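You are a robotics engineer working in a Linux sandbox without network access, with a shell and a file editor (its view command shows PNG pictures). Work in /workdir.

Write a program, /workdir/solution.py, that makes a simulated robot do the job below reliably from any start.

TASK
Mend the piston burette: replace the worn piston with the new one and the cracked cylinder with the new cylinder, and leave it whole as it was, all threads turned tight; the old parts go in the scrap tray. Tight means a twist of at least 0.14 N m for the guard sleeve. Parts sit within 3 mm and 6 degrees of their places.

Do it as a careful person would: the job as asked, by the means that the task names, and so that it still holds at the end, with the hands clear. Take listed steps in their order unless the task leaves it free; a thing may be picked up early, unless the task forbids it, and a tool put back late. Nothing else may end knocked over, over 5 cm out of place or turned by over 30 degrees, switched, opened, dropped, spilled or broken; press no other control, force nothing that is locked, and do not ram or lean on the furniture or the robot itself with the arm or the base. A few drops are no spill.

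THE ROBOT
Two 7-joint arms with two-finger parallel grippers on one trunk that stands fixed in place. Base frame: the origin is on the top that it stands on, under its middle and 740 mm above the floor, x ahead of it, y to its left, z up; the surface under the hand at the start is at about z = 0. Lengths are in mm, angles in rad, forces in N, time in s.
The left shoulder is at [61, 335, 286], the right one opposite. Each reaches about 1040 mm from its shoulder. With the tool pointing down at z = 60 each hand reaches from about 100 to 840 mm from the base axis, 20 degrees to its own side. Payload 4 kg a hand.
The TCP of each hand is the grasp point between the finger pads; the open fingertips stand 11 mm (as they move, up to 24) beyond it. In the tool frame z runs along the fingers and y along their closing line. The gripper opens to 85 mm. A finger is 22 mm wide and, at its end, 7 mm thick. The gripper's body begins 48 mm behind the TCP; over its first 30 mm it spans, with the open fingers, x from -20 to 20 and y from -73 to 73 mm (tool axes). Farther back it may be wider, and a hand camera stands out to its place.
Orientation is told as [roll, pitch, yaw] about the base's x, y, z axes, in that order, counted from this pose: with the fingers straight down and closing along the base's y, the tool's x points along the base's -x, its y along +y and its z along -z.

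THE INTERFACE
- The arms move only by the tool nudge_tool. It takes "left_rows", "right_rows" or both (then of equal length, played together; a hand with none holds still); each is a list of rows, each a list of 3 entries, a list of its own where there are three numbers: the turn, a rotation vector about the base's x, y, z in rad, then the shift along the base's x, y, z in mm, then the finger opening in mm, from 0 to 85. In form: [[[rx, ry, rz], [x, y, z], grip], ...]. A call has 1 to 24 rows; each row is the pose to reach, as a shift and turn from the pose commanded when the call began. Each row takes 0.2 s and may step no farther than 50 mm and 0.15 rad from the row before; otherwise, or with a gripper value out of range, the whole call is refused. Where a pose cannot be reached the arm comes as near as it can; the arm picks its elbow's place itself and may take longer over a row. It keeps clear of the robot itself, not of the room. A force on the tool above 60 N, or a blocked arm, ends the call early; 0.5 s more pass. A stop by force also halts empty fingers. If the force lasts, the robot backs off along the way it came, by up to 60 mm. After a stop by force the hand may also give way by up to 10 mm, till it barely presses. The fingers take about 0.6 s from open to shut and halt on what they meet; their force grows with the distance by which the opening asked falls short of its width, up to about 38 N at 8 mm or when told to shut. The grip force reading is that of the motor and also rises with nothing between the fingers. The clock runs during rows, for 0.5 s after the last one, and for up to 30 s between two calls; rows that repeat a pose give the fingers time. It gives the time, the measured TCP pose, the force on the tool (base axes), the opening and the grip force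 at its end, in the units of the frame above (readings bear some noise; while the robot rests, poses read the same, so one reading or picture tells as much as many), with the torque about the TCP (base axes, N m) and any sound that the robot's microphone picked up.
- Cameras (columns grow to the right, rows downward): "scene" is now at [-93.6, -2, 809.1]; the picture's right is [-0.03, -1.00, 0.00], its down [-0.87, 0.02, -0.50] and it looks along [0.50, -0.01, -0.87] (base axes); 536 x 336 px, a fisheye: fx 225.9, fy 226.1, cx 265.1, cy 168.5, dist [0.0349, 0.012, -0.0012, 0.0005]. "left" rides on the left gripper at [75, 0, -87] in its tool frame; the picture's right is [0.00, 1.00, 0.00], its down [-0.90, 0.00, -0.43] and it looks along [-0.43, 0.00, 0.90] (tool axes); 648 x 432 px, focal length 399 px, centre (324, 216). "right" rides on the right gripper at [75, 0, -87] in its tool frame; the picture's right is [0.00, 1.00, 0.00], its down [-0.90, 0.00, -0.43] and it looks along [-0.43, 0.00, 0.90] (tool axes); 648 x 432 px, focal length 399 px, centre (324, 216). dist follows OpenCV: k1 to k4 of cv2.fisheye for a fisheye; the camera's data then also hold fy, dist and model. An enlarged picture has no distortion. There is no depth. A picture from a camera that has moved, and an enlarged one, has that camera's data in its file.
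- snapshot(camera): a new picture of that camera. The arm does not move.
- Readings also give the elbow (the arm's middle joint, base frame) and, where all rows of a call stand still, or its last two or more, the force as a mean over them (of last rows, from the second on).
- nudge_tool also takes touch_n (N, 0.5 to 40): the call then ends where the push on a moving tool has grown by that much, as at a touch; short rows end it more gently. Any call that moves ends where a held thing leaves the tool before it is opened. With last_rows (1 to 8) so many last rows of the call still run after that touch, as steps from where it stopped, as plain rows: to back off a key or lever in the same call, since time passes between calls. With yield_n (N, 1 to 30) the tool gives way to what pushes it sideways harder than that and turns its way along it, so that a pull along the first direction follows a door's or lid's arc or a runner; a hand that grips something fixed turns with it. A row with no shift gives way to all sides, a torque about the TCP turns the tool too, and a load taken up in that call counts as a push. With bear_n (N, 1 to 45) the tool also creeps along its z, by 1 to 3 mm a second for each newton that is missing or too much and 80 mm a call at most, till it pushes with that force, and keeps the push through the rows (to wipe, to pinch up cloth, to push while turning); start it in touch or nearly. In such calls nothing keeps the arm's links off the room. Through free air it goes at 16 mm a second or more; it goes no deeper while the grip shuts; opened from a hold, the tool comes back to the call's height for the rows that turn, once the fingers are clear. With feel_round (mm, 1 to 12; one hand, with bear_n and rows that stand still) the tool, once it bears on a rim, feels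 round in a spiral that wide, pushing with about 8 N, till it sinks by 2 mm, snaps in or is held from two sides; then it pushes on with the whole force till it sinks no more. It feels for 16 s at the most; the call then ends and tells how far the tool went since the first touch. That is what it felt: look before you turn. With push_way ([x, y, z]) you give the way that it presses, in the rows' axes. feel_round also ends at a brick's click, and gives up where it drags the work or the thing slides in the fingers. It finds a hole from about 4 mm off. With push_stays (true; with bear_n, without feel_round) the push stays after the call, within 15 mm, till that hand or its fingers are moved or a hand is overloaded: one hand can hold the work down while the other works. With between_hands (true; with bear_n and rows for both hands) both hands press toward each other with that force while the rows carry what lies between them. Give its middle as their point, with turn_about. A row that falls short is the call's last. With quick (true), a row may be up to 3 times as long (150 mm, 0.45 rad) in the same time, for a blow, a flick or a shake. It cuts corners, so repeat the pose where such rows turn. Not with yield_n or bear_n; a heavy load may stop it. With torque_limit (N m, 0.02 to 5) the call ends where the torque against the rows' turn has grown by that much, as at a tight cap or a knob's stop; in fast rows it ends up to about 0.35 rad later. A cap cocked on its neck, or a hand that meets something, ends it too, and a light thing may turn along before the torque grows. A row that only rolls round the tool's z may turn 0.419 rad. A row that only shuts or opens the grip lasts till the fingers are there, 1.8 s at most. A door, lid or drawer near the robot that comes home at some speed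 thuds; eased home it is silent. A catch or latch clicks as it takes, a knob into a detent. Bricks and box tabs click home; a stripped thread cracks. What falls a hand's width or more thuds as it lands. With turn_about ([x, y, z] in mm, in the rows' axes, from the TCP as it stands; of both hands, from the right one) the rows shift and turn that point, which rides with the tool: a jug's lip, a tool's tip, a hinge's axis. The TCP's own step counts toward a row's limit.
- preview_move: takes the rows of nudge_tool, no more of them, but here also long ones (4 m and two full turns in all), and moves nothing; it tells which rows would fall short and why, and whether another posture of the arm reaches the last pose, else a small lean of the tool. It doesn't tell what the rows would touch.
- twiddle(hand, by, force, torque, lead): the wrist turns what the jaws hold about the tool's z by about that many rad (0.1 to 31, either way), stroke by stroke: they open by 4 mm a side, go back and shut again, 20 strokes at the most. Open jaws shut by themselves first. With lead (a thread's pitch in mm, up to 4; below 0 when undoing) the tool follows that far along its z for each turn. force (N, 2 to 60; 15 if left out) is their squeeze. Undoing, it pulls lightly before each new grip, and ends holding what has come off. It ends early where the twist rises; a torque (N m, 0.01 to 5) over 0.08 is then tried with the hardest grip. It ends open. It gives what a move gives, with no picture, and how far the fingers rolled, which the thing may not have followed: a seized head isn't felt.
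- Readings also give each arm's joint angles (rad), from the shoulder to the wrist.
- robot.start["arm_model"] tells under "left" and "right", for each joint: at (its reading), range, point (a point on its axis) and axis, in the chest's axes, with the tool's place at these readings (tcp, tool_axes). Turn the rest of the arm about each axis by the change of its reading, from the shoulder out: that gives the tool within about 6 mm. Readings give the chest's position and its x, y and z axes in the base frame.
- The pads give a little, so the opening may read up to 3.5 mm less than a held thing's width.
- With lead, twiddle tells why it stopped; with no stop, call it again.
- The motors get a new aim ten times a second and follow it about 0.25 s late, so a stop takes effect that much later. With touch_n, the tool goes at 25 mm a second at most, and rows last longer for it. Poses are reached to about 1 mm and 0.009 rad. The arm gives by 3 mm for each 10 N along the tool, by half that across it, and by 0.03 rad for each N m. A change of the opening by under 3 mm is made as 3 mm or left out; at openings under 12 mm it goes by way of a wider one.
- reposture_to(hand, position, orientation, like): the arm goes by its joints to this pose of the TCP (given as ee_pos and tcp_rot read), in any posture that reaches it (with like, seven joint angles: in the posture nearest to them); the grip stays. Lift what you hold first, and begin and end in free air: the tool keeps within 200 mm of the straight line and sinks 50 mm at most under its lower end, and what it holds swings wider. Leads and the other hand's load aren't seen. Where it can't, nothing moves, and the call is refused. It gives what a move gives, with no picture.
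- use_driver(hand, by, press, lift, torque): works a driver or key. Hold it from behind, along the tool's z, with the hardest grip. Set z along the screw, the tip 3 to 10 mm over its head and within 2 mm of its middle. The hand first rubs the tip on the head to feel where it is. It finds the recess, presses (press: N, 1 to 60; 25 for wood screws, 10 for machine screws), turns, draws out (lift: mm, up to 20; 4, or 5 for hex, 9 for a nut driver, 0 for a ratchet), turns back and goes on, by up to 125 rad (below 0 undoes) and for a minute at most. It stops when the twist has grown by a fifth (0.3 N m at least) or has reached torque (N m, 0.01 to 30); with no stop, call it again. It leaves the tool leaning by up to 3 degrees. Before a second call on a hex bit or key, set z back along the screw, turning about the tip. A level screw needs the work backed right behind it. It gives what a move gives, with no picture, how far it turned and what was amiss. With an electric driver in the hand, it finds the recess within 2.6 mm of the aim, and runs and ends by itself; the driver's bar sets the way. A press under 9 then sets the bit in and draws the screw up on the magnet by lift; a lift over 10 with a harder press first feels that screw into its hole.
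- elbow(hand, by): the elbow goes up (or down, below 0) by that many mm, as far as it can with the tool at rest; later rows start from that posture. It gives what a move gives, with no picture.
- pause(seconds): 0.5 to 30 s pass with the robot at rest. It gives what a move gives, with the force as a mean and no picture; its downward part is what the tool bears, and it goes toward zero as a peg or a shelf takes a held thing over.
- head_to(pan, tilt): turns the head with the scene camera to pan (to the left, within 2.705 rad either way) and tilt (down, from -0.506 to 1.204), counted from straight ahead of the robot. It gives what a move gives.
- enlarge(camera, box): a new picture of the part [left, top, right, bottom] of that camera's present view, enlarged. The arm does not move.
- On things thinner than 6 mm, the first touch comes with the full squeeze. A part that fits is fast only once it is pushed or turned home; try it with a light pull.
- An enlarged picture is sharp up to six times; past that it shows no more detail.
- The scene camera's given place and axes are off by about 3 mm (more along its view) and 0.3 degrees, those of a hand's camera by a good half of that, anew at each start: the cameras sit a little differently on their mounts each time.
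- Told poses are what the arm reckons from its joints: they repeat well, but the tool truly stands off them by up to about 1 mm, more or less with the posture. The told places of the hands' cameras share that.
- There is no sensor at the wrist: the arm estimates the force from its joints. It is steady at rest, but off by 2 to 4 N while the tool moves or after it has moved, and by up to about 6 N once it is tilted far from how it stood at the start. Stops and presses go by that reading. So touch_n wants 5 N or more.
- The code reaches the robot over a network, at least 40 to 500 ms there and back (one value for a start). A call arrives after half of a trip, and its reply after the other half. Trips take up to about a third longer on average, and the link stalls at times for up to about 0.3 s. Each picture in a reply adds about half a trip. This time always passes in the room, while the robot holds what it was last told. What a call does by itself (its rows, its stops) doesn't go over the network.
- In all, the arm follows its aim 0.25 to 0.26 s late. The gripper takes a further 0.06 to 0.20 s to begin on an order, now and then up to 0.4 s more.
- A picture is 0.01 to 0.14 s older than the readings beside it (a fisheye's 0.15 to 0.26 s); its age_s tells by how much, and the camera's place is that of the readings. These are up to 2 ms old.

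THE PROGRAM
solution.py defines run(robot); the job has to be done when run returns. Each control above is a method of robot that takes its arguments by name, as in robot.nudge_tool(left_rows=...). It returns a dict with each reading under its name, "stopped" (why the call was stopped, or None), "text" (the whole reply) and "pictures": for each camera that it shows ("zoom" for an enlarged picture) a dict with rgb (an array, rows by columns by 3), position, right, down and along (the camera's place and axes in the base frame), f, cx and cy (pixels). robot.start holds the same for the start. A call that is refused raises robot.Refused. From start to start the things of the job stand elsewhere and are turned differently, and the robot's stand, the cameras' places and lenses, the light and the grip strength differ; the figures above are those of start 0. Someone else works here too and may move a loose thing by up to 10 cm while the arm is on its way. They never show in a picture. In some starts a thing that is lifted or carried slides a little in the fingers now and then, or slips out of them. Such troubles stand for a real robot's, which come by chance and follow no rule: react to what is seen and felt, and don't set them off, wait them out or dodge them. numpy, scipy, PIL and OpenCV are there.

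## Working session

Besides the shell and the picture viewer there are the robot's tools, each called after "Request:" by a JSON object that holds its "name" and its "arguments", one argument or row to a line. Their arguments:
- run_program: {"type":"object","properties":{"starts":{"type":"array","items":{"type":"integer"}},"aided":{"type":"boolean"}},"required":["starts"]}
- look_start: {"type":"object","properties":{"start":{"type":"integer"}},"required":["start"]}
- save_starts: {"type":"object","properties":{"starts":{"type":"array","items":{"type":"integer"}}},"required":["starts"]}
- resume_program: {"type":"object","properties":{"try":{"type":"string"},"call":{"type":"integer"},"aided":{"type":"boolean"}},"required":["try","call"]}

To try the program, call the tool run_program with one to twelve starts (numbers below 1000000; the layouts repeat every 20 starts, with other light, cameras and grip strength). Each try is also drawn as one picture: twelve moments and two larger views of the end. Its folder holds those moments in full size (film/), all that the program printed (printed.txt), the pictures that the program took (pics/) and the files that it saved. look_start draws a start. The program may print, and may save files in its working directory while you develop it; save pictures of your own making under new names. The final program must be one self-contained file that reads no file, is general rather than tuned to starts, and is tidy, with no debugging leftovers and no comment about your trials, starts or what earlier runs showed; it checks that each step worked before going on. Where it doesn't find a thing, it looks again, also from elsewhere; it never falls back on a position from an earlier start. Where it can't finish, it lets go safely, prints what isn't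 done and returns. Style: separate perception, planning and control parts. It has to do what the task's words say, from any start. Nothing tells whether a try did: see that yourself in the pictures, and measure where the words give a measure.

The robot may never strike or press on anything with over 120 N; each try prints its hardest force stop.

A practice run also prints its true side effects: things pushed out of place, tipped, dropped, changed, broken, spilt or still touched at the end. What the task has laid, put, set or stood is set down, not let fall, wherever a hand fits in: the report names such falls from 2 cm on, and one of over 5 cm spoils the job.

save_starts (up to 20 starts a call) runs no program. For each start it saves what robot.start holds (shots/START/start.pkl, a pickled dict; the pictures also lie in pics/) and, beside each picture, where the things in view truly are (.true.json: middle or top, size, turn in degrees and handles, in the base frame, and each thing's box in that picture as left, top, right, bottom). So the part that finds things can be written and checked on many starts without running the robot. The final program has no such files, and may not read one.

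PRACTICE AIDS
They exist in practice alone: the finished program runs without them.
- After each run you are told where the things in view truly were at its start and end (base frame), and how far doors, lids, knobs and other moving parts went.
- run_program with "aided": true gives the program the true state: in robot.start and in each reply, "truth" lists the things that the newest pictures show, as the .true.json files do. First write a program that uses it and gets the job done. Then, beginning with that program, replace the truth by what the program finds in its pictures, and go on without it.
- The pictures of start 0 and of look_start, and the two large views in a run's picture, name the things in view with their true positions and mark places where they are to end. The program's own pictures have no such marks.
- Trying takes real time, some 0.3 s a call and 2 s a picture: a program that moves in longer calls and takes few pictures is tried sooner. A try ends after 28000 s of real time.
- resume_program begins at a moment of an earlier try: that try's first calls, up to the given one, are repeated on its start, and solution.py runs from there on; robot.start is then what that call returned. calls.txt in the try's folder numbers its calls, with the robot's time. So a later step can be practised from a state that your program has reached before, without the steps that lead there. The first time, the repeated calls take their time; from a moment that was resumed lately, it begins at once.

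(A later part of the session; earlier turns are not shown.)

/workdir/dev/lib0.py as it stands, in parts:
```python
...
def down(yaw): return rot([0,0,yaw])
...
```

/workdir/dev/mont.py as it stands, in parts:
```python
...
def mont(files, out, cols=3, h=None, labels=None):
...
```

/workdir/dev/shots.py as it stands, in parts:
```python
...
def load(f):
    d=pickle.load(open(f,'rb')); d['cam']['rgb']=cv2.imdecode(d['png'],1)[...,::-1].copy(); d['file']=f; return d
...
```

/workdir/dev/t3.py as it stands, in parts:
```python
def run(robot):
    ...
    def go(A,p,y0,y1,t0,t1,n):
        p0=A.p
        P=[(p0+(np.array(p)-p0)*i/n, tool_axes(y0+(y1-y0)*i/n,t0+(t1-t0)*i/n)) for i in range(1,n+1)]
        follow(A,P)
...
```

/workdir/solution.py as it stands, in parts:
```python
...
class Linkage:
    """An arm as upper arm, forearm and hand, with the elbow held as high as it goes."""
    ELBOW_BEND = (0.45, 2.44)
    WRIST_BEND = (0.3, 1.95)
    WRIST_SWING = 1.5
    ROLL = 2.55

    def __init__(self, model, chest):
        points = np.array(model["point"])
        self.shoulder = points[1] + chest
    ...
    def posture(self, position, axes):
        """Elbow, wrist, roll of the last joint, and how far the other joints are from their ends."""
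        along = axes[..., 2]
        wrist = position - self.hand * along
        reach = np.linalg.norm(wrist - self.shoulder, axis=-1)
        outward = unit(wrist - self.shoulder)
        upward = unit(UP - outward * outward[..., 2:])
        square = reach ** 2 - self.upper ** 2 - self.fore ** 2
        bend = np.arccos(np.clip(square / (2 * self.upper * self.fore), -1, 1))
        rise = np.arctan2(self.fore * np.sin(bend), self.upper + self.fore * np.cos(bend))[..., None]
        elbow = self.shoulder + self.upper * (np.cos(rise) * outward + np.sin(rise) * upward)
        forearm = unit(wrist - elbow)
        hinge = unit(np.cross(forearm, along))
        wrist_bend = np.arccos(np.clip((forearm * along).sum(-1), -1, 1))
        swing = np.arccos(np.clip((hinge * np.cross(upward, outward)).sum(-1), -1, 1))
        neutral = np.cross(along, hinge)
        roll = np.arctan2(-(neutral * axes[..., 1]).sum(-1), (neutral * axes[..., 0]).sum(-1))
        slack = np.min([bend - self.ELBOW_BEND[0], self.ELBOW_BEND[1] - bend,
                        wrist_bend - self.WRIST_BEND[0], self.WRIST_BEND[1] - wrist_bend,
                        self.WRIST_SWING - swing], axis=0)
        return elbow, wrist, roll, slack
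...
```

View /workdir/pics/m.png

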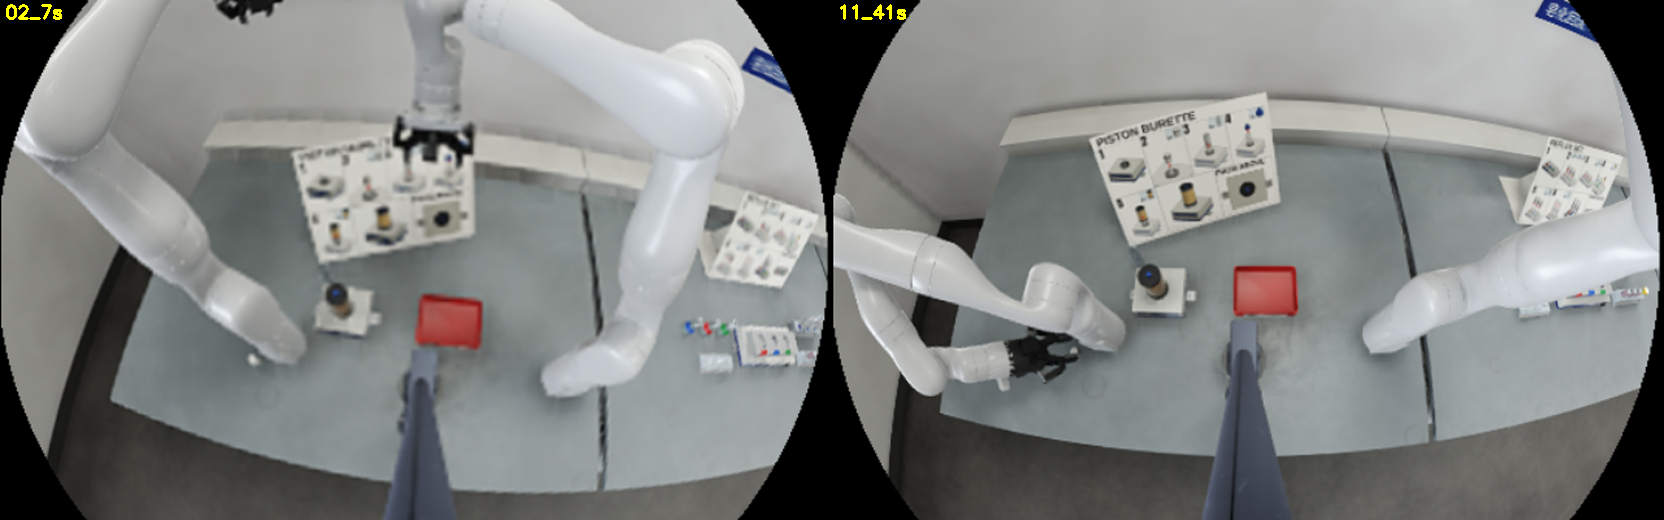

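```bash
cd /workdir; python3 - <<'E'
import cv2, json, numpy as np, sys
sys.path.insert(0,'dev'); from mont import mont
ims=[]
for n in ('027','030'):
    im=cv2.imread(f'runs/021_start33/pics/{n}_left.png'); c=json.load(open(f'runs/021_start33/pics/{n}_left.json')); print(c)
    im=cv2.resize(im,None,fx=1.4,fy=1.4)
    P=np.array(c['position'])
    def pr(p):
        d=np.array(p)-P; z=d@c['along']; return int(1.4*(c['cx']+c['f']*(d@c['right'])/z)),int(1.4*(c['cy']+c['f']*(d@c['down'])/z))
    for x in (-200,-100,0,100):
        for z in (0,100,200,300):
            cv2.circle(im,pr([x,0,z]),3,(0,255,255),-1)
    ims.append(cv2.rotate(im,cv2.ROTATE_180))
mont(ims,'pics/m.png',2,None)
E
```

```text
{'position': [-52.6, 528.2, 113.5], 'right': [0.8617, 0.5074, 0.0033], 'down': [0.1851, -0.3203, 0.9291], 'along': [0.4725, -0.8, -0.3699], 'f': 398.7, 'cx': 324.0, 'cy': 216.0, 'age_s': 0.05}
{'position': [-54.2, 502.5, 77.8], 'right': [0.8616, 0.5075, -0.0005], 'down': [0.185, -0.3132, 0.9315], 'along': [0.4725, -0.8027, -0.3639], 'f': 398.7, 'cx': 324.0, 'cy': 216.0, 'age_s': 0.039}
```

View /workdir/pics/m.png

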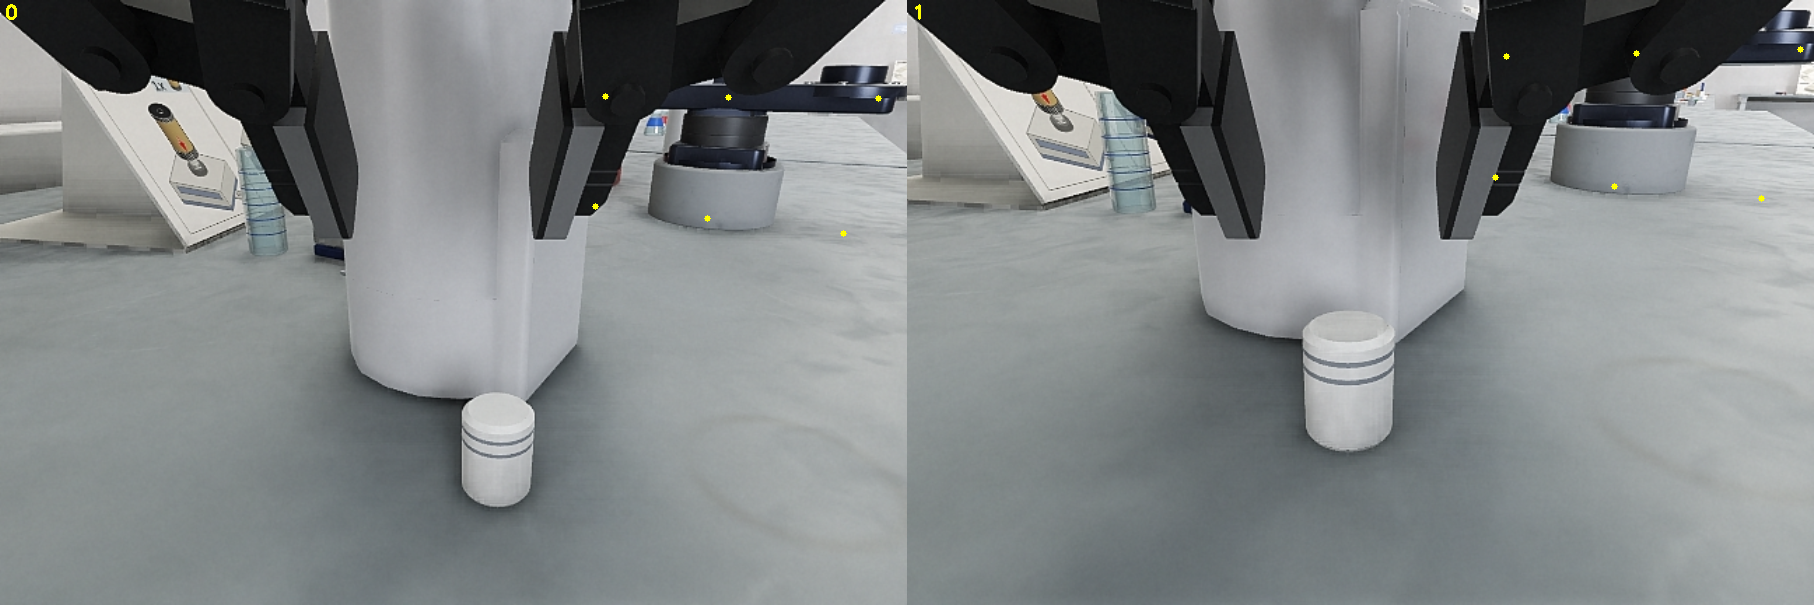

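```bash
cd /workdir; cat > src/a_geometry.py <<'E'
"""Mend a piston burette with a two-armed robot.

The guard sleeve is unscrewed, the valve head is set aside, the cracked cylinder and the worn
piston go into the scrap tray, and the burette is built up again with the new parts.

Parts of this file: geometry, perception, planning, control, and the job itself.
Lengths are in mm, angles in rad, forces in N, all in the base frame unless stated otherwise.
"""
from dataclasses import dataclass, field, replace
from itertools import islice, product

import cv2
import numpy as np
from scipy import ndimage
from scipy.optimize import least_squares
from scipy.spatial.transform import Rotation

# ======================================================================================
# Geometry
# ======================================================================================

UP = np.array([0.0, 0.0, 1.0])


class Failure(Exception):
    """The job cannot be finished."""


class Setback(Exception):
    """A step went wrong in a way that another try can put right."""


def length(vectors):
    return np.linalg.norm(vectors, axis=-1)


def unit(vectors):
    return vectors / np.maximum(length(vectors), 1e-9)[..., None]


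def wrap(angle):
    return (angle + np.pi) % (2 * np.pi) - np.pi


def level(heading):
    """Horizontal unit vectors."""
    return np.stack([np.cos(heading), np.sin(heading), np.zeros_like(heading)], -1)


def bearing(vectors):
    return np.arctan2(vectors[..., 1], vectors[..., 0])


def at_height(point, z):
    return np.array([point[0], point[1], z], float)


def tool_axes(yaw, tilt):
    """Tool axes (as columns) for a turn about the vertical and a lean about the closing line."""
    yaw, tilt = np.broadcast_arrays(np.asarray(yaw, float), np.asarray(tilt, float))
    ahead, sin, cos = level(yaw), np.sin(tilt)[..., None], np.cos(tilt)[..., None]
    return np.stack([sin * UP - cos * ahead, level(yaw + np.pi / 2), -sin * ahead - cos * UP], -1)


def fingertip(opening):
    """How far the fingertips stand beyond the TCP."""
    return 24.0 - 13.0 * (opening / 85.0) ** 2.5


@dataclass(frozen=True)
class Stance:
    """A pose of the tool whose closing line is level; the fields may be arrays of such poses."""
    position: np.ndarray
    yaw: float
    tilt: float = 0.0

    @property
    def axes(self):
        return tool_axes(self.yaw, self.tilt)

    def shifted(self, shift):
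        return replace(self, position=self.position + shift)

    def __getitem__(self, index):
        return Stance(self.position[index], self.yaw[index], self.tilt[index])


@dataclass(frozen=True)
class Pose:
    """Where a round part is: the middle of its foot, and its axis from foot to top."""
    foot: np.ndarray
    axis: np.ndarray = field(default_factory=UP.copy)

    @property
    def upright(self):
        return self.axis[2] > 0.9

    def at(self, height):
        return self.foot + np.multiply.outer(height, self.axis)

    def seen_from(self, tool):
        return Pose((self.foot - tool.position) @ tool.axes, self.axis @ tool.axes)

    def carried_by(self, tool):
        return Pose(tool.position + tool.axes @ self.foot, tool.axes @ self.axis)


@dataclass(frozen=True)
class Place:
    """Where a square thing stands on the bench; the heading is that of its long side."""
    centre: np.ndarray
    heading: float

    @property
    def axes(self):
        return np.stack([level(self.heading), level(self.heading + np.pi / 2), UP], -1)

    def local(self, points):
        return (points - self.centre) @ self.axes

    def world(self, points):
        return self.centre + points @ self.axes.T


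@dataclass(frozen=True)
class Part:
    """A round part. Its seat and its mouth are heights of its foot above the bench: when it is
    home, and when it first meets what it goes onto. The pinch is measured from its foot."""
    name: str
    radius: float
    height: float
    seat: float
    mouth: float
    pinch: float

    @property
    def opening(self):
        return 2 * self.radius + 16.0


SLEEVE = Part("guard sleeve", 25.0, 89.0, 47.0, 143.0, 71.0)
HEAD = Part("valve head", 14.0, 36.0, 107.0, 115.0, 21.0)
OLD_CYLINDER = Part("cracked cylinder", 13.0, 70.0, 45.0, 87.0, 55.0)
NEW_CYLINDER = replace(OLD_CYLINDER, name="new cylinder")
OLD_PISTON = Part("worn piston", 10.0, 26.0, 61.0, 75.0, 20.0)
NEW_PISTON = replace(OLD_PISTON, name="new piston")

BASE_SIZE = np.array([130.0, 100.0, 45.0])
BASE_TABS = np.array([172.0, 32.0, 8.0])
BOSS_RADIUS, BOSS_TOP = 19.5, 55.0
ROD_RADIUS, ROD_TOP = 3.5, 75.0
TRAY_SIZE, TRAY_FLOOR = np.array([150.0, 120.0, 28.0]), 4.0
LEAFLET_SIZE = np.array([420.0, 193.0, 265.0])
THREAD_PITCH, THREAD_TURNS = 2.0, 3.0


@dataclass
class Scene:
    """What is known of the bench. A part is in `parts` while it is neither held nor lost."""
    burette: Place
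    tray: Place
    leaflet: Place
    parts: dict = field(default_factory=dict)

    def seat(self, part):
        return Pose(at_height(self.burette.centre, part.seat))

    def on_burette(self, pose):
        return length((pose.foot - self.burette.centre)[:2]) < 8 and pose.upright

    def in_tray(self, points):
        return (np.abs(self.tray.local(points))[..., :2] < TRAY_SIZE[:2] / 2).all(-1)

    def ground(self, points):
        """Height of what a loose part would rest on at these places."""
        on_base = (np.abs(self.burette.local(points))[..., :2] < BASE_SIZE[:2] / 2).all(-1)
        return np.where(on_base, BASE_SIZE[2], np.where(self.in_tray(points), TRAY_FLOOR, 0.0))


E
cat > src/c_planning.py <<'E'
# ======================================================================================
# Planning
# ======================================================================================

TRUNK = [((0, 0, 0), (0, 0, 100), 55), ((-100, 0, 100), (55, 0, 100), 32),
         ((30, 0, 110), (-95, 0, 760), 35), ((-95, 0, 810), (-95, 0, 811), 85)]
PINCH_DEPTH = 10.0
CRUISE = 100.0
HOVER = 14.0
GAP = 4.0
YAWS = np.arange(36) * np.pi / 18
TILTS = np.radians([0, -15, 15, -30, 30, -42, 45, 60])


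def to_segment(points, start, end):
    start, span = np.asarray(start, float), np.subtract(end, start)
    share = np.clip((points - start) @ span / (span @ span), 0, 1)
    return length(points - start - share[..., None] * span)


def to_solid(excess):
    """Signed distance from a solid, given how far points lie beyond each pair of its faces."""
    return length(np.maximum(excess, 0)) + np.minimum(excess.max(-1), 0)


def to_box(local, size):
    return to_solid(np.abs(local - UP * size[2] / 2) - size / 2)


def to_round(points, pose, radius, height):
    offset = points - pose.at(height / 2)
    along = offset @ pose.axis
    across = length(offset - along[..., None] * pose.axis)
    return to_solid(np.stack([across - radius, np.abs(along) - height / 2], -1))


def to_tray_wall(local):
    across = np.abs(to_solid(np.abs(local[..., :2]) - (TRAY_SIZE[:2] / 2 - 2)))
    return to_solid(np.stack([across - 3, local[..., 2] - TRAY_SIZE[2]], -1))


def to_leaflet(local):
    width, depth, height = LEAFLET_SIZE
    slope = unit(np.array([height, depth / 2]))
    face = (np.abs(local[..., 1]) - depth / 2) * slope[0] + local[..., 2] * slope[1]
    return to_solid(np.stack([np.maximum(face, local[..., 2] - height),
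                              np.abs(local[..., 0]) - width / 2], -1)) - 6


def distance_to_things(scene, points, skip=()):
    """Distance of points from all that stands on the bench."""
    boss = Pose(scene.burette.centre)
    on_base = scene.burette.local(points)
    distances = [to_box(on_base, BASE_SIZE), to_box(on_base, BASE_TABS),
                 to_tray_wall(scene.tray.local(points)), to_leaflet(scene.leaflet.local(points))]
    if "boss" not in skip:
        distances += [to_round(points, boss, BOSS_RADIUS, BOSS_TOP), to_round(points, boss, ROD_RADIUS, ROD_TOP)]
    distances += [to_round(points, pose, part.radius, part.height)
                  for part, pose in scene.parts.items() if part not in skip]
    return np.min(distances, axis=0)


def hand_spheres(opening):
    """The hand as rows of x, y, z and radius in the tool frame."""
    tip, half = fingertip(opening), opening / 2
    finger = [(x, half + 3.5, tip - back, 4.5) for x in (-7, 0, 7) for back in (4, 14, 26)]
    finger += [(x, half + 11, tip - 28, 9) for x in (-5, 5)]
    finger += [(0, half + 13, tip - 42, 14), (0, half + 13, tip - 58, 18),
               (0, 30 + 0.27 * opening, -62, 21), (0, 28 + 0.15 * opening, -85, 22)]
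    body = [(0, 0, -73, 25), (0, 0, -105, 42)] + [(0, 0, -z, 48) for z in (140, 180, 220, 265, 310)]
    camera = [(78, y, -100, 22) for y in (-24, 0, 24)] + [(50, 0, -118, 18)]
    return np.array(finger + [(x, -y, z, r) for x, y, z, r in finger] + body + camera)


def part_spheres(part, pose):
    """A part as spheres along its axis and points round both of its ends."""
    first = unit(np.cross(pose.axis, [0.0, 1.0, 0.0]))
    turns = np.arange(8)[:, None] * np.pi / 4
    ring = part.radius * (np.cos(turns) * first + np.sin(turns) * np.cross(pose.axis, first))
    rims = np.vstack([pose.foot + ring, pose.at(part.height) + ring])
    core = pose.at(np.linspace(part.radius, part.height - part.radius, 4))
    return np.vstack([np.c_[rims, np.zeros(16)], np.c_[core, np.full(4, part.radius)]])


def eased_steps(distance, angle, pace):
    """Shares of a leg, one for each row, so that it starts and ends slowly."""
    count = int(np.ceil(1.5 * max(distance / pace, angle / 0.135, 0.5)))
    return (1 - np.cos(np.pi * np.arange(1, count + 1) / count)) / 2


def leg(start, end, pace=40.0, about=None):
    """Stances from one to another: on a straight line, or swinging about a vertical axis."""
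    turn, lean = end.yaw - start.yaw, end.tilt - start.tilt
    distance = length(end.position - start.position)
    share = eased_steps(distance if about is None else 1.3 * distance, np.hypot(turn, lean), pace)
    position = start.position + np.outer(share, end.position - start.position)
    if about is not None:
        first, last = (start.position - about)[:2], (end.position - about)[:2]
        heading = bearing(first) + share * wrap(bearing(last) - bearing(first))
        radius = length(first) + share * (length(last) - length(first))
        position[:, :2] = about[:2] + radius[:, None] * level(heading)[:, :2]
    return Stance(position, start.yaw + share * turn, start.tilt + share * lean)


def joined(paths):
    return Stance(*(np.concatenate([getattr(path, name) for path in paths]) for name in ("position", "yaw", "tilt")))


class Linkage:
    """An arm as upper arm, forearm and hand, with the elbow held as high as it goes."""
    ELBOW_BEND = (0.45, 2.44)
    WRIST_BEND = (0.3, 1.95)
    WRIST_SWING = 1.5
    ROLL = 2.55

    def __init__(self, model, chest):
        points = np.array(model["point"])
        self.shoulder = at_height(points[0], points[1][2]) + chest
        self.upper = length(points[3] - points[1])
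        self.fore = length(points[5] - points[3])
        self.hand = length(np.array(model["tcp"]) - points[5])
        self.roll_sign = np.sign(np.dot(model["axis"][6], model["tool_axes"][2]))
        foot = at_height(self.shoulder, 0)
        self.column = [(foot, self.shoulder - 60 * UP, 47), (foot - [25, 0, 0], foot + [-25, 0, 100], 42),
                       (self.shoulder - 10 * UP, self.shoulder, 62)]
        self.rest = Stance(self.shoulder + [480, 0, 315], np.pi, 0.9)

    def posture(self, position, axes):
        """Elbow, wrist, roll of the last joint, and how far the other joints are from their ends."""
        along = axes[..., 2]
        wrist = position - self.hand * along
        outward = unit(wrist - self.shoulder)
        upward = unit(UP - outward * outward[..., 2:])
        square = length(wrist - self.shoulder) ** 2 - self.upper ** 2 - self.fore ** 2
        bend = np.arccos(np.clip(square / (2 * self.upper * self.fore), -1, 1))
        rise = np.arctan2(self.fore * np.sin(bend), self.upper + self.fore * np.cos(bend))[..., None]
        elbow = self.shoulder + self.upper * (np.cos(rise) * outward + np.sin(rise) * upward)
        forearm = unit(wrist - elbow)
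        hinge = unit(np.cross(forearm, along))
        wrist_bend = np.arccos(np.clip((forearm * along).sum(-1), -1, 1))
        swing = np.arccos(np.clip((hinge * np.cross(upward, outward)).sum(-1), -1, 1))
        neutral = np.cross(along, hinge)
        roll = np.arctan2(-(neutral * axes[..., 1]).sum(-1), (neutral * axes[..., 0]).sum(-1))
        slack = np.min([bend - self.ELBOW_BEND[0], self.ELBOW_BEND[1] - bend,
                        wrist_bend - self.WRIST_BEND[0], self.WRIST_BEND[1] - wrist_bend,
                        self.WRIST_SWING - swing], axis=0)
        return elbow, wrist, roll, slack

    def resting_links(self):
        elbow, wrist, _, _ = self.posture(self.rest.position, self.rest.axes)
        return [(self.shoulder, elbow, 52), (elbow, wrist, 50), (wrist, self.rest.position, 75)]


class Planner:
    """Chooses stances and paths for one arm while the other one rests."""

    def __init__(self, scene, arm, other):
        self.scene, self.arm = scene, arm
        self.robot = TRUNK + arm.column + other.column + other.resting_links()

    def distance(self, points, skip=()):
        to_robot = np.min([to_segment(points, a, b) - radius for a, b, radius in self.robot], axis=0)
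        return np.minimum(to_robot, distance_to_things(self.scene, points, skip))

    def judge(self, stances, spheres, skip=()):
        """For each stance: its clearance (below zero if the arm cannot take it), and a cost."""
        axes = stances.axes
        elbow, wrist, roll, slack = self.arm.posture(stances.position, axes)
        forearm = wrist[:, None] + np.linspace(0.2, 1, 5)[:, None] * (elbow - wrist)[:, None]
        centres = stances.position[:, None] + spheres[:, :3] @ axes.transpose(0, 2, 1)
        centres, radii = np.hstack([centres, forearm]), np.r_[spheres[:, 3], np.full(5, 48.0)]
        gaps = self.distance(centres, skip) - radii
        possible = (slack > 0) & (np.abs(roll) < self.arm.ROLL) & ((centres[..., 2] - radii).min(-1) > 1.5)
        cost = np.exp(-gaps.clip(0) / 10).sum(-1) + 0.15 * roll ** 2 + 2 * np.exp(-8 * slack.clip(0))
        return np.where(possible, gaps.min(-1), -1.0), cost

    def ranked(self, stances, opening, rise, skip, extra_cost=0.0):
        """Those stances that can be entered from straight above, the best one first."""
        spheres = hand_spheres(opening + 2)
        judged = [self.judge(stances.shifted(share * rise * UP), spheres, skip) for share in (0, 0.5, 1)]
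        clear = np.min([gap for gap, _ in judged], axis=0) > GAP
        cost = judged[0][1] + judged[2][1] + extra_cost
        return [stances[index] for index in np.argsort(cost) if clear[index]]

    def _excused(self, part, pose):
        """What the fingers may come close to when they are at this part."""
        if not self.scene.on_burette(pose):
            return [part]
        return [part, "boss"] + [other for other, at in self.scene.parts.items() if self.scene.on_burette(at)]

    def rise(self, part, pose):
        """How far above its place the hand hovers, so that both it and the part are free."""
        if self.scene.on_burette(pose):
            return max(part.mouth - part.seat, part.height - part.pinch + 14) + HOVER
        top = part.height - part.pinch if abs(pose.axis[2]) > 0.7 else part.radius
        return top + 18 + HOVER

    def grasps(self, part, pose, tilt):
        """Stances that pinch a part across its axis."""
        standing = abs(pose.axis[2]) > 0.7
        yaws = YAWS if standing else bearing(pose.axis) + np.array([0, np.pi])
        point = pose.at(part.height - part.pinch if pose.axis[2] < -0.7 else part.pinch)
        pad = (fingertip(2 * part.radius) - PINCH_DEPTH) * np.cos(tilt) + 11 * abs(np.sin(tilt))
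        point[2] = max(point[2], self.scene.ground(point) + pad + 2.5)
        stances = Stance(point - PINCH_DEPTH * tool_axes(yaws, tilt)[..., 2], yaws, np.full(len(yaws), tilt))
        return self.ranked(stances, part.opening, self.rise(part, pose), self._excused(part, pose))

    def settings(self, part, hold, feet, extra_cost=0.0):
        """Stances that stand the held part upright on one of these places."""
        tilt = np.arctan2(hold.axis[0], -hold.axis[2])
        yaws = np.tile(YAWS, len(feet))
        position = np.repeat(feet, len(YAWS), axis=0) - tool_axes(yaws, tilt) @ hold.foot
        stances = Stance(position, yaws, np.full(len(yaws), tilt))
        goal = Pose(feet[0])
        cost = np.repeat(np.broadcast_to(extra_cost, len(feet)), len(YAWS))
        return self.ranked(stances, part.opening, self.rise(part, goal), self._excused(part, goal), cost)

    def upright_reach(self, feet):
        """How far from the ends of its joints the arm is over these places, tool pointing down."""
        return np.min([self.arm.posture(feet + z * UP, tool_axes(0.0, 0.0))[3] for z in (30, 200)], axis=0)

    def bench_spots(self, part, count=12):
        """Roomy places near the burette, with a cost for each."""
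        offsets = np.stack(np.meshgrid(*2 * [np.arange(-260, 261, 20.0)], [0.0]), -1).reshape(-1, 3)
        feet = self.scene.burette.centre + offsets
        room = self.distance(feet + 20 * UP, [part]) - part.radius
        cost = length(offsets) / 100 + 6 * np.exp(-room / 30)
        usable = (room > 20) & (length(offsets) < 265) & (feet[:, 0] > 70) & (self.scene.ground(feet) == 0)
        order = np.argsort(cost)
        order = order[(usable & (self.upright_reach(feet) > 0.05))[order]][:count]
        return feet[order], cost[order]

    def tray_spots(self, part):
        """Places in the tray, clear of its walls and of what is in it, with a cost for each."""
        local = np.array(list(product((-36.0, -18.0, 0.0, 18.0, 36.0), (-18.0, 0.0, 18.0), [TRAY_FLOOR])))
        feet = self.scene.tray.world(local)
        room = self.distance(feet + 10 * UP, [part]) - part.radius
        return feet[room > 12], 3 * np.exp(-room[room > 12] / 20)

    def routes(self, start, goal, opening, load=None):
        """Clear paths that rise, cross over and come down, the most direct ones first."""
        spheres = hand_spheres(opening)
        if load is not None:
            spheres = np.vstack([spheres, part_spheres(*load)])
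        ends = joined([leg(start, start), leg(goal, goal)])
        needed = np.clip(self.judge(ends, spheres)[0].min() - 1, 0, 12)
        drop = -((spheres[:, :3] @ ends.axes[:, 2].T).T - spheres[:, 3]).min()
        near = length((goal.position - start.position)[:2]) < 25
        heights = np.array([CRUISE, 160, 220, 300, 360, 0])[[5, 0, 1] if near else slice(None)] + drop
        turns = sorted(wrap(goal.yaw - start.yaw) + 2 * np.pi * np.array([-1, 0, 1]), key=abs)[:2]
        for height, turn, about, timing in product(heights, turns, (None, self.arm.shoulder), (0, -1, 1)):
            end = replace(goal, yaw=start.yaw + turn)
            first, last = (s.shifted(max(height - s.position[2], 0) * UP) for s in (start, end))
            corner = {0: [], -1: [replace(last, position=first.position)], 1: [replace(first, position=last.position)]}
            stops = [start, first] + corner[timing] + [last, end]
            legs = [(a, b) for a, b in zip(stops, stops[1:])
                    if length(b.position - a.position) + abs(b.yaw - a.yaw) + abs(b.tilt - a.tilt) > 0]
            path = joined([leg(a, b, about=about) for a, b in legs] or [leg(start, end)])
            dense = joined([leg(a, b, 15.0, about) for a, b in legs] or [path])
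            if self.judge(dense, spheres)[0].min() >= needed:
                yield path

    def sweep(self, stance, opening):
        """The widest range of yaw through which the hand can turn about the burette."""
        outward = bearing(stance.position - self.arm.shoulder) + np.pi
        yaws = outward + np.arange(-2.4, 2.41, 0.1)
        ring = Stance(np.tile(stance.position, (len(yaws), 1)), yaws, np.zeros(len(yaws)))
        gaps, _ = self.judge(ring, hand_spheres(opening), self._excused(SLEEVE, self.scene.seat(SLEEVE)))
        runs, count = ndimage.label(gaps > 2 * GAP)
        if count == 0:
            raise Failure("there is no room to turn the hand about the burette")
        widest = yaws[runs == 1 + np.bincount(runs)[1:].argmax()]
        return widest[0], widest[-1]


E
grep -n "stopped\|touch" runs/01[0-5]_start0/printed.txt | cut -c1-260 | head -20; tail -40 runs/015_start0/printed.txt | cut -c1-230
```

```text
runs/010_start0/printed.txt:5: t 238.6 [217.5, -280.2, 31.5] [0.002, 0.0, 0.002] F [0.0, -1.4, 1.6] M [0.29, 0.05, 0.15] w 19.5 gf 29.4 j7 1.354 stopped in row 12 (left hand): the force on the tool changed by as muc []
runs/010_start0/printed.txt:20: t 261.9 [208.4, 0.0, 88.5] [0.003, 0.0, 0.002] F [1.6, -1.8, 1.8] M [0.2, 0.09, 0.26] w 20.1 gf 29.9 j7 1.141 stopped in row 21 (left hand): the force on the tool changed by as muc []
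runs/011_start0/printed.txt:12: t 287.5 [207.8, -0.7, 109.4] [0.0, 0.005, -0.002] F [0.0, -0.9, 1.7] M [0.23, 0.09, 0.03] w 18.2 gf 0.2 j7 1.045 stopped in row 23 (left hand): the force on the tool changed by as muc []
runs/012_start0/printed.txt:3:PV ['stopped', 'text', 'every row is in reach', 'truth', 'pictures'] every row is in reach
runs/012_start0/printed.txt:4:PV ['stopped', 'text', 'right hand would fall short', 'truth', 'pictures'] right hand would fall short: row 2, 3 (row 2: the arm would meet the other arm; short by 148.0 mm and 0.471 rad; no clear posture reaches the last pose fro
runs/012_start0/printed.txt:5:PV ['stopped', 'text', 'every row is in reach', 'truth', 'pictures'] every row is in reach
runs/012_start0/printed.txt:6:PV ['stopped', 'text', 'left hand would fall short', 'truth', 'pictures'] left hand would fall short: row 2 (row 2: joint 4 at its end (1 is at the shoulder); short by 39.0 mm and 0.0 rad; no clear posture reaches the last pose fr
runs/012_start0/printed.txt:18: t 293.1 [208.3, 0.5, 117.6] [-0.004, 0.0, 0.803] F [-0.7, 1.8, -1.9] M [-0.55, -0.16, 0.27] w 25.7 gf 29.3 j7 2.0 stopped in row 18 (right hand): the force on the tool changed by as mu []
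runs/013_start0/printed.txt:19: t 326.7 [208.7, 0.9, 134.6] [-0.005, -0.002, 0.005] F [-0.5, 0.0, -1.7] M [0.01, 0.11, 0.1] w 28.1 gf 29.4 j7 1.401 stopped in row 19 (right hand): the force on the tool changed by as mu []
runs/013_start0/printed.txt:33: t 346.6 [208.3, -0.0, 134.6] [-0.003, 0.0, 0.803] F [0.4, -0.9, -1.9] M [-0.06, 0.05, 0.23] w 49.2 gf 30.4 j7 2.04 stopped in row 20 (right hand): the force on the tool changed by as mu []
runs/014_start0/printed.txt:35:turn t 430.6 [208.2, -0.3, 131.6] [-0.003, 0.0, 0.696] F [0.9, 1.0, -1.5] M [-0.23, 0.14, 0.2] w 49.2 gf 36.8 j7 1.944 stopped in row 7 (right hand): the torque grew by the amount asked; th []
runs/014_start0/printed.txt:58:stopped in row 7 (right hand): the torque grew by the amount asked; the commanded pose is now the measured one
turn t 466.6 [208.6, -0.1, 129.7] [-0.002, 0.007, 0.098] F [3.7, 0.8, -0.7] M [-0.15, 0.25, 0.2] w 49.5 gf 30.7 j7 1.285  []
turn t 467.8 [208.6, -0.2, 129.4] [-0.002, 0.007, -0.042] F [4.8, -0.7, 0.1] M [-0.17, 0.31, 0.08] w 49.5 gf 30.3 j7 1.175  []
     guard sleeve [208.0, 0.0, 92.0] 41.0 0 [48.0, 137.0]
turn t 469.2 [208.6, -0.2, 129.4] [-0.002, 0.007, -0.183] F [2.9, -0.2, -1.0] M [-0.02, 0.1, 0.04] w 49.5 gf 30.5 j7 1.063  []
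turn t 470.4 [208.6, -0.3, 129.4] [-0.003, 0.007, -0.321] F [0.3, -2.6, -0.7] M [-0.01, -0.02, 0.11] w 49.5 gf 30.7 j7 0.956  []
turn t 471.8 [208.5, -0.3, 129.3] [-0.002, 0.007, -0.456] F [-0.2, -1.3, -0.4] M [-0.23, -0.1, 0.18] w 49.5 gf 31.2 j7 0.852  []
turn t 473.0 [208.5, -0.4, 129.3] [-0.002, 0.007, -0.601] F [2.2, -2.5, -1.2] M [-0.05, 0.25, 0.14] w 49.5 gf 31.3 j7 0.738  []
turn t 474.3 [208.4, -0.5, 129.2] [-0.002, 0.007, -0.744] F [1.9, -1.3, -2.3] M [-0.17, 0.35, 0.24] w 49.5 gf 30.8 j7 0.616  []
     guard sleeve [208.0, 0.0, 92.0] 1.0 0 [47.0, 137.0]
turn t 475.7 [208.4, -0.5, 129.2] [-0.002, 0.007, -0.88] F [1.3, -4.2, -1.1] M [0.05, 0.25, 0.07] w 49.5 gf 30.8 j7 0.511  []
turn t 476.9 [208.3, -0.6, 129.1] [-0.002, 0.005, -1.021] F [1.7, -2.2, -0.6] M [-0.15, 0.47, 0.07] w 49.5 gf 30.9 j7 0.4  []
turn t 478.3 [208.2, -0.6, 129.1] [-0.002, 0.005, -1.157] F [1.9, -1.7, -0.3] M [-0.38, 0.39, 0.12] w 49.5 gf 31.1 j7 0.293  []
turn t 479.5 [208.2, -0.7, 129.1] [-0.002, 0.005, -1.298] F [0.8, 0.0, -1.3] M [-0.56, 0.16, 0.17] w 49.5 gf 31.5 j7 0.182  []
turn t 480.7 [208.1, -0.7, 129.0] [-0.002, 0.005, -1.436] F [1.1, -3.2, -1.5] M [-0.08, 0.21, 0.24] w 49.5 gf 31.0 j7 0.073  []
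     guard sleeve [208.0, 0.0, 92.0] -39.0 0 [47.0, 137.0]
turn t 482.1 [208.0, -0.7, 129.0] [-0.002, 0.005, -1.576] F [1.6, -2.5, -0.7] M [-0.2, 0.3, 0.26] w 49.5 gf 31.2 j7 -0.038  []
turn t 483.4 [208.1, 0.7, 129.2] [-0.003, 0.007, -1.702] F [1.1, 2.7, -2.1] M [-0.21, 0.14, 0.58] w 49.5 gf 30.7 j7 -0.14  []
     guard sleeve [208.0, 0.0, 92.0] -50.0 0 [47.0, 136.0]
turn t 486.0 [208.2, 0.1, 129.4] [-0.003, 0.006, -1.848] F [1.7, 0.6, -2.9] M [-0.03, 0.24, 0.25] w 48.8 gf 36.2 j7 -0.255  []
turn t 487.4 [208.4, 0.5, 129.6] [-0.004, 0.009, -1.976] F [3.1, 1.1, -1.2] M [-0.07, 0.07, 0.87] w 49.2 gf 36.9 j7 -0.358  []
     guard sleeve [208.0, 0.0, 92.0] -50.0 0 [47.0, 136.0]
turn t 488.9 [208.1, -0.1, 129.8] [-0.002, 0.009, -2.119] F [3.5, 0.2, -1.9] M [-0.25, 0.33, 0.67] w 49.5 gf 37.4 j7 -0.475  []
     guard sleeve [208.0, 0.0, 92.0] -50.0 0 [47.0, 136.0]
turn t 490.5 [207.8, -0.1, 130.0] [0.0, 0.004, -2.253] F [4.1, -0.8, -0.2] M [-0.18, 0.48, 1.1] w 48.5 gf 35.2 j7 -0.586  []
     guard sleeve [208.0, 0.0, 92.0] -50.0 0 [47.0, 136.0]
turn t 491.9 [207.8, -0.2, 130.2] [0.0, 0.003, -2.391] F [2.3, -0.1, -0.4] M [-0.32, 0.5, 0.94] w 49.5 gf 37.6 j7 -0.698  []
     guard sleeve [208.0, 0.0, 92.0] -50.0 0 [47.0, 136.0]
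turn t 494.0 [207.7, -0.2, 130.3] [0.0, 0.004, -2.545] F [1.7, 0.3, 0.0] M [-0.46, 0.44, 0.53] w 49.2 gf 37.6 j7 -0.824  []
     guard sleeve [208.0, 0.0, 92.0] -50.0 0 [47.0, 136.0]
turn t 495.4 [207.8, -0.1, 130.1] [-0.002, 0.003, -2.676] F [1.3, 0.8, -0.8] M [-0.52, 0.2, 0.91] w 48.8 gf 35.8 j7 -0.93  []
     guard sleeve [208.0, 0.0, 92.0] -50.0 0 [47.0, 136.0]
turn t 496.9 [207.7, -0.1, 130.0] [-0.001, 0.004, -2.817] F [0.4, -1.3, -1.4] M [-0.03, -0.04, 0.8] w 49.5 gf 37.6 j7 -1.047  []
     guard sleeve [208.0, 0.0, 92.0] -50.0 0 [47.0, 136.0]
turn t 498.3 [208.0, -0.0, 129.9] [-0.002, 0.003, -2.972] F [0.9, 0.0, -1.8] M [-0.21, -0.13, 0.31] w 49.2 gf 36.0 j7 -1.176  []
turn t 499.5 [206.9, -0.3, 129.6] [-0.002, 0.004, -3.084] F [-2.3, -1.2, -1.5] M [-0.06, -0.05, 1.1] w 48.8 gf 36.5 j7 -1.274  []
     guard sleeve [208.0, 0.0, 92.0] -50.0 0 [47.0, 136.0]
turn t 500.9 [208.0, -0.1, 129.7] [-0.002, 0.004, 3.042] F [2.5, 0.1, -0.6] M [-0.23, 0.17, 0.84] w 49.5 gf 38.2 j7 -1.4  []
     guard sleeve [208.0, 0.0, 92.0] -50.0 0 [47.0, 136.0]
turn t 502.3 [207.7, -0.0, 129.7] [-0.002, 0.003, 2.894] F [-0.4, -1.5, -0.4] M [0.07, 0.1, 0.42] w 48.8 gf 36.4 j7 -1.541  []
     guard sleeve [208.0, 0.0, 92.0] -50.0 0 [47.0, 136.0]
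```

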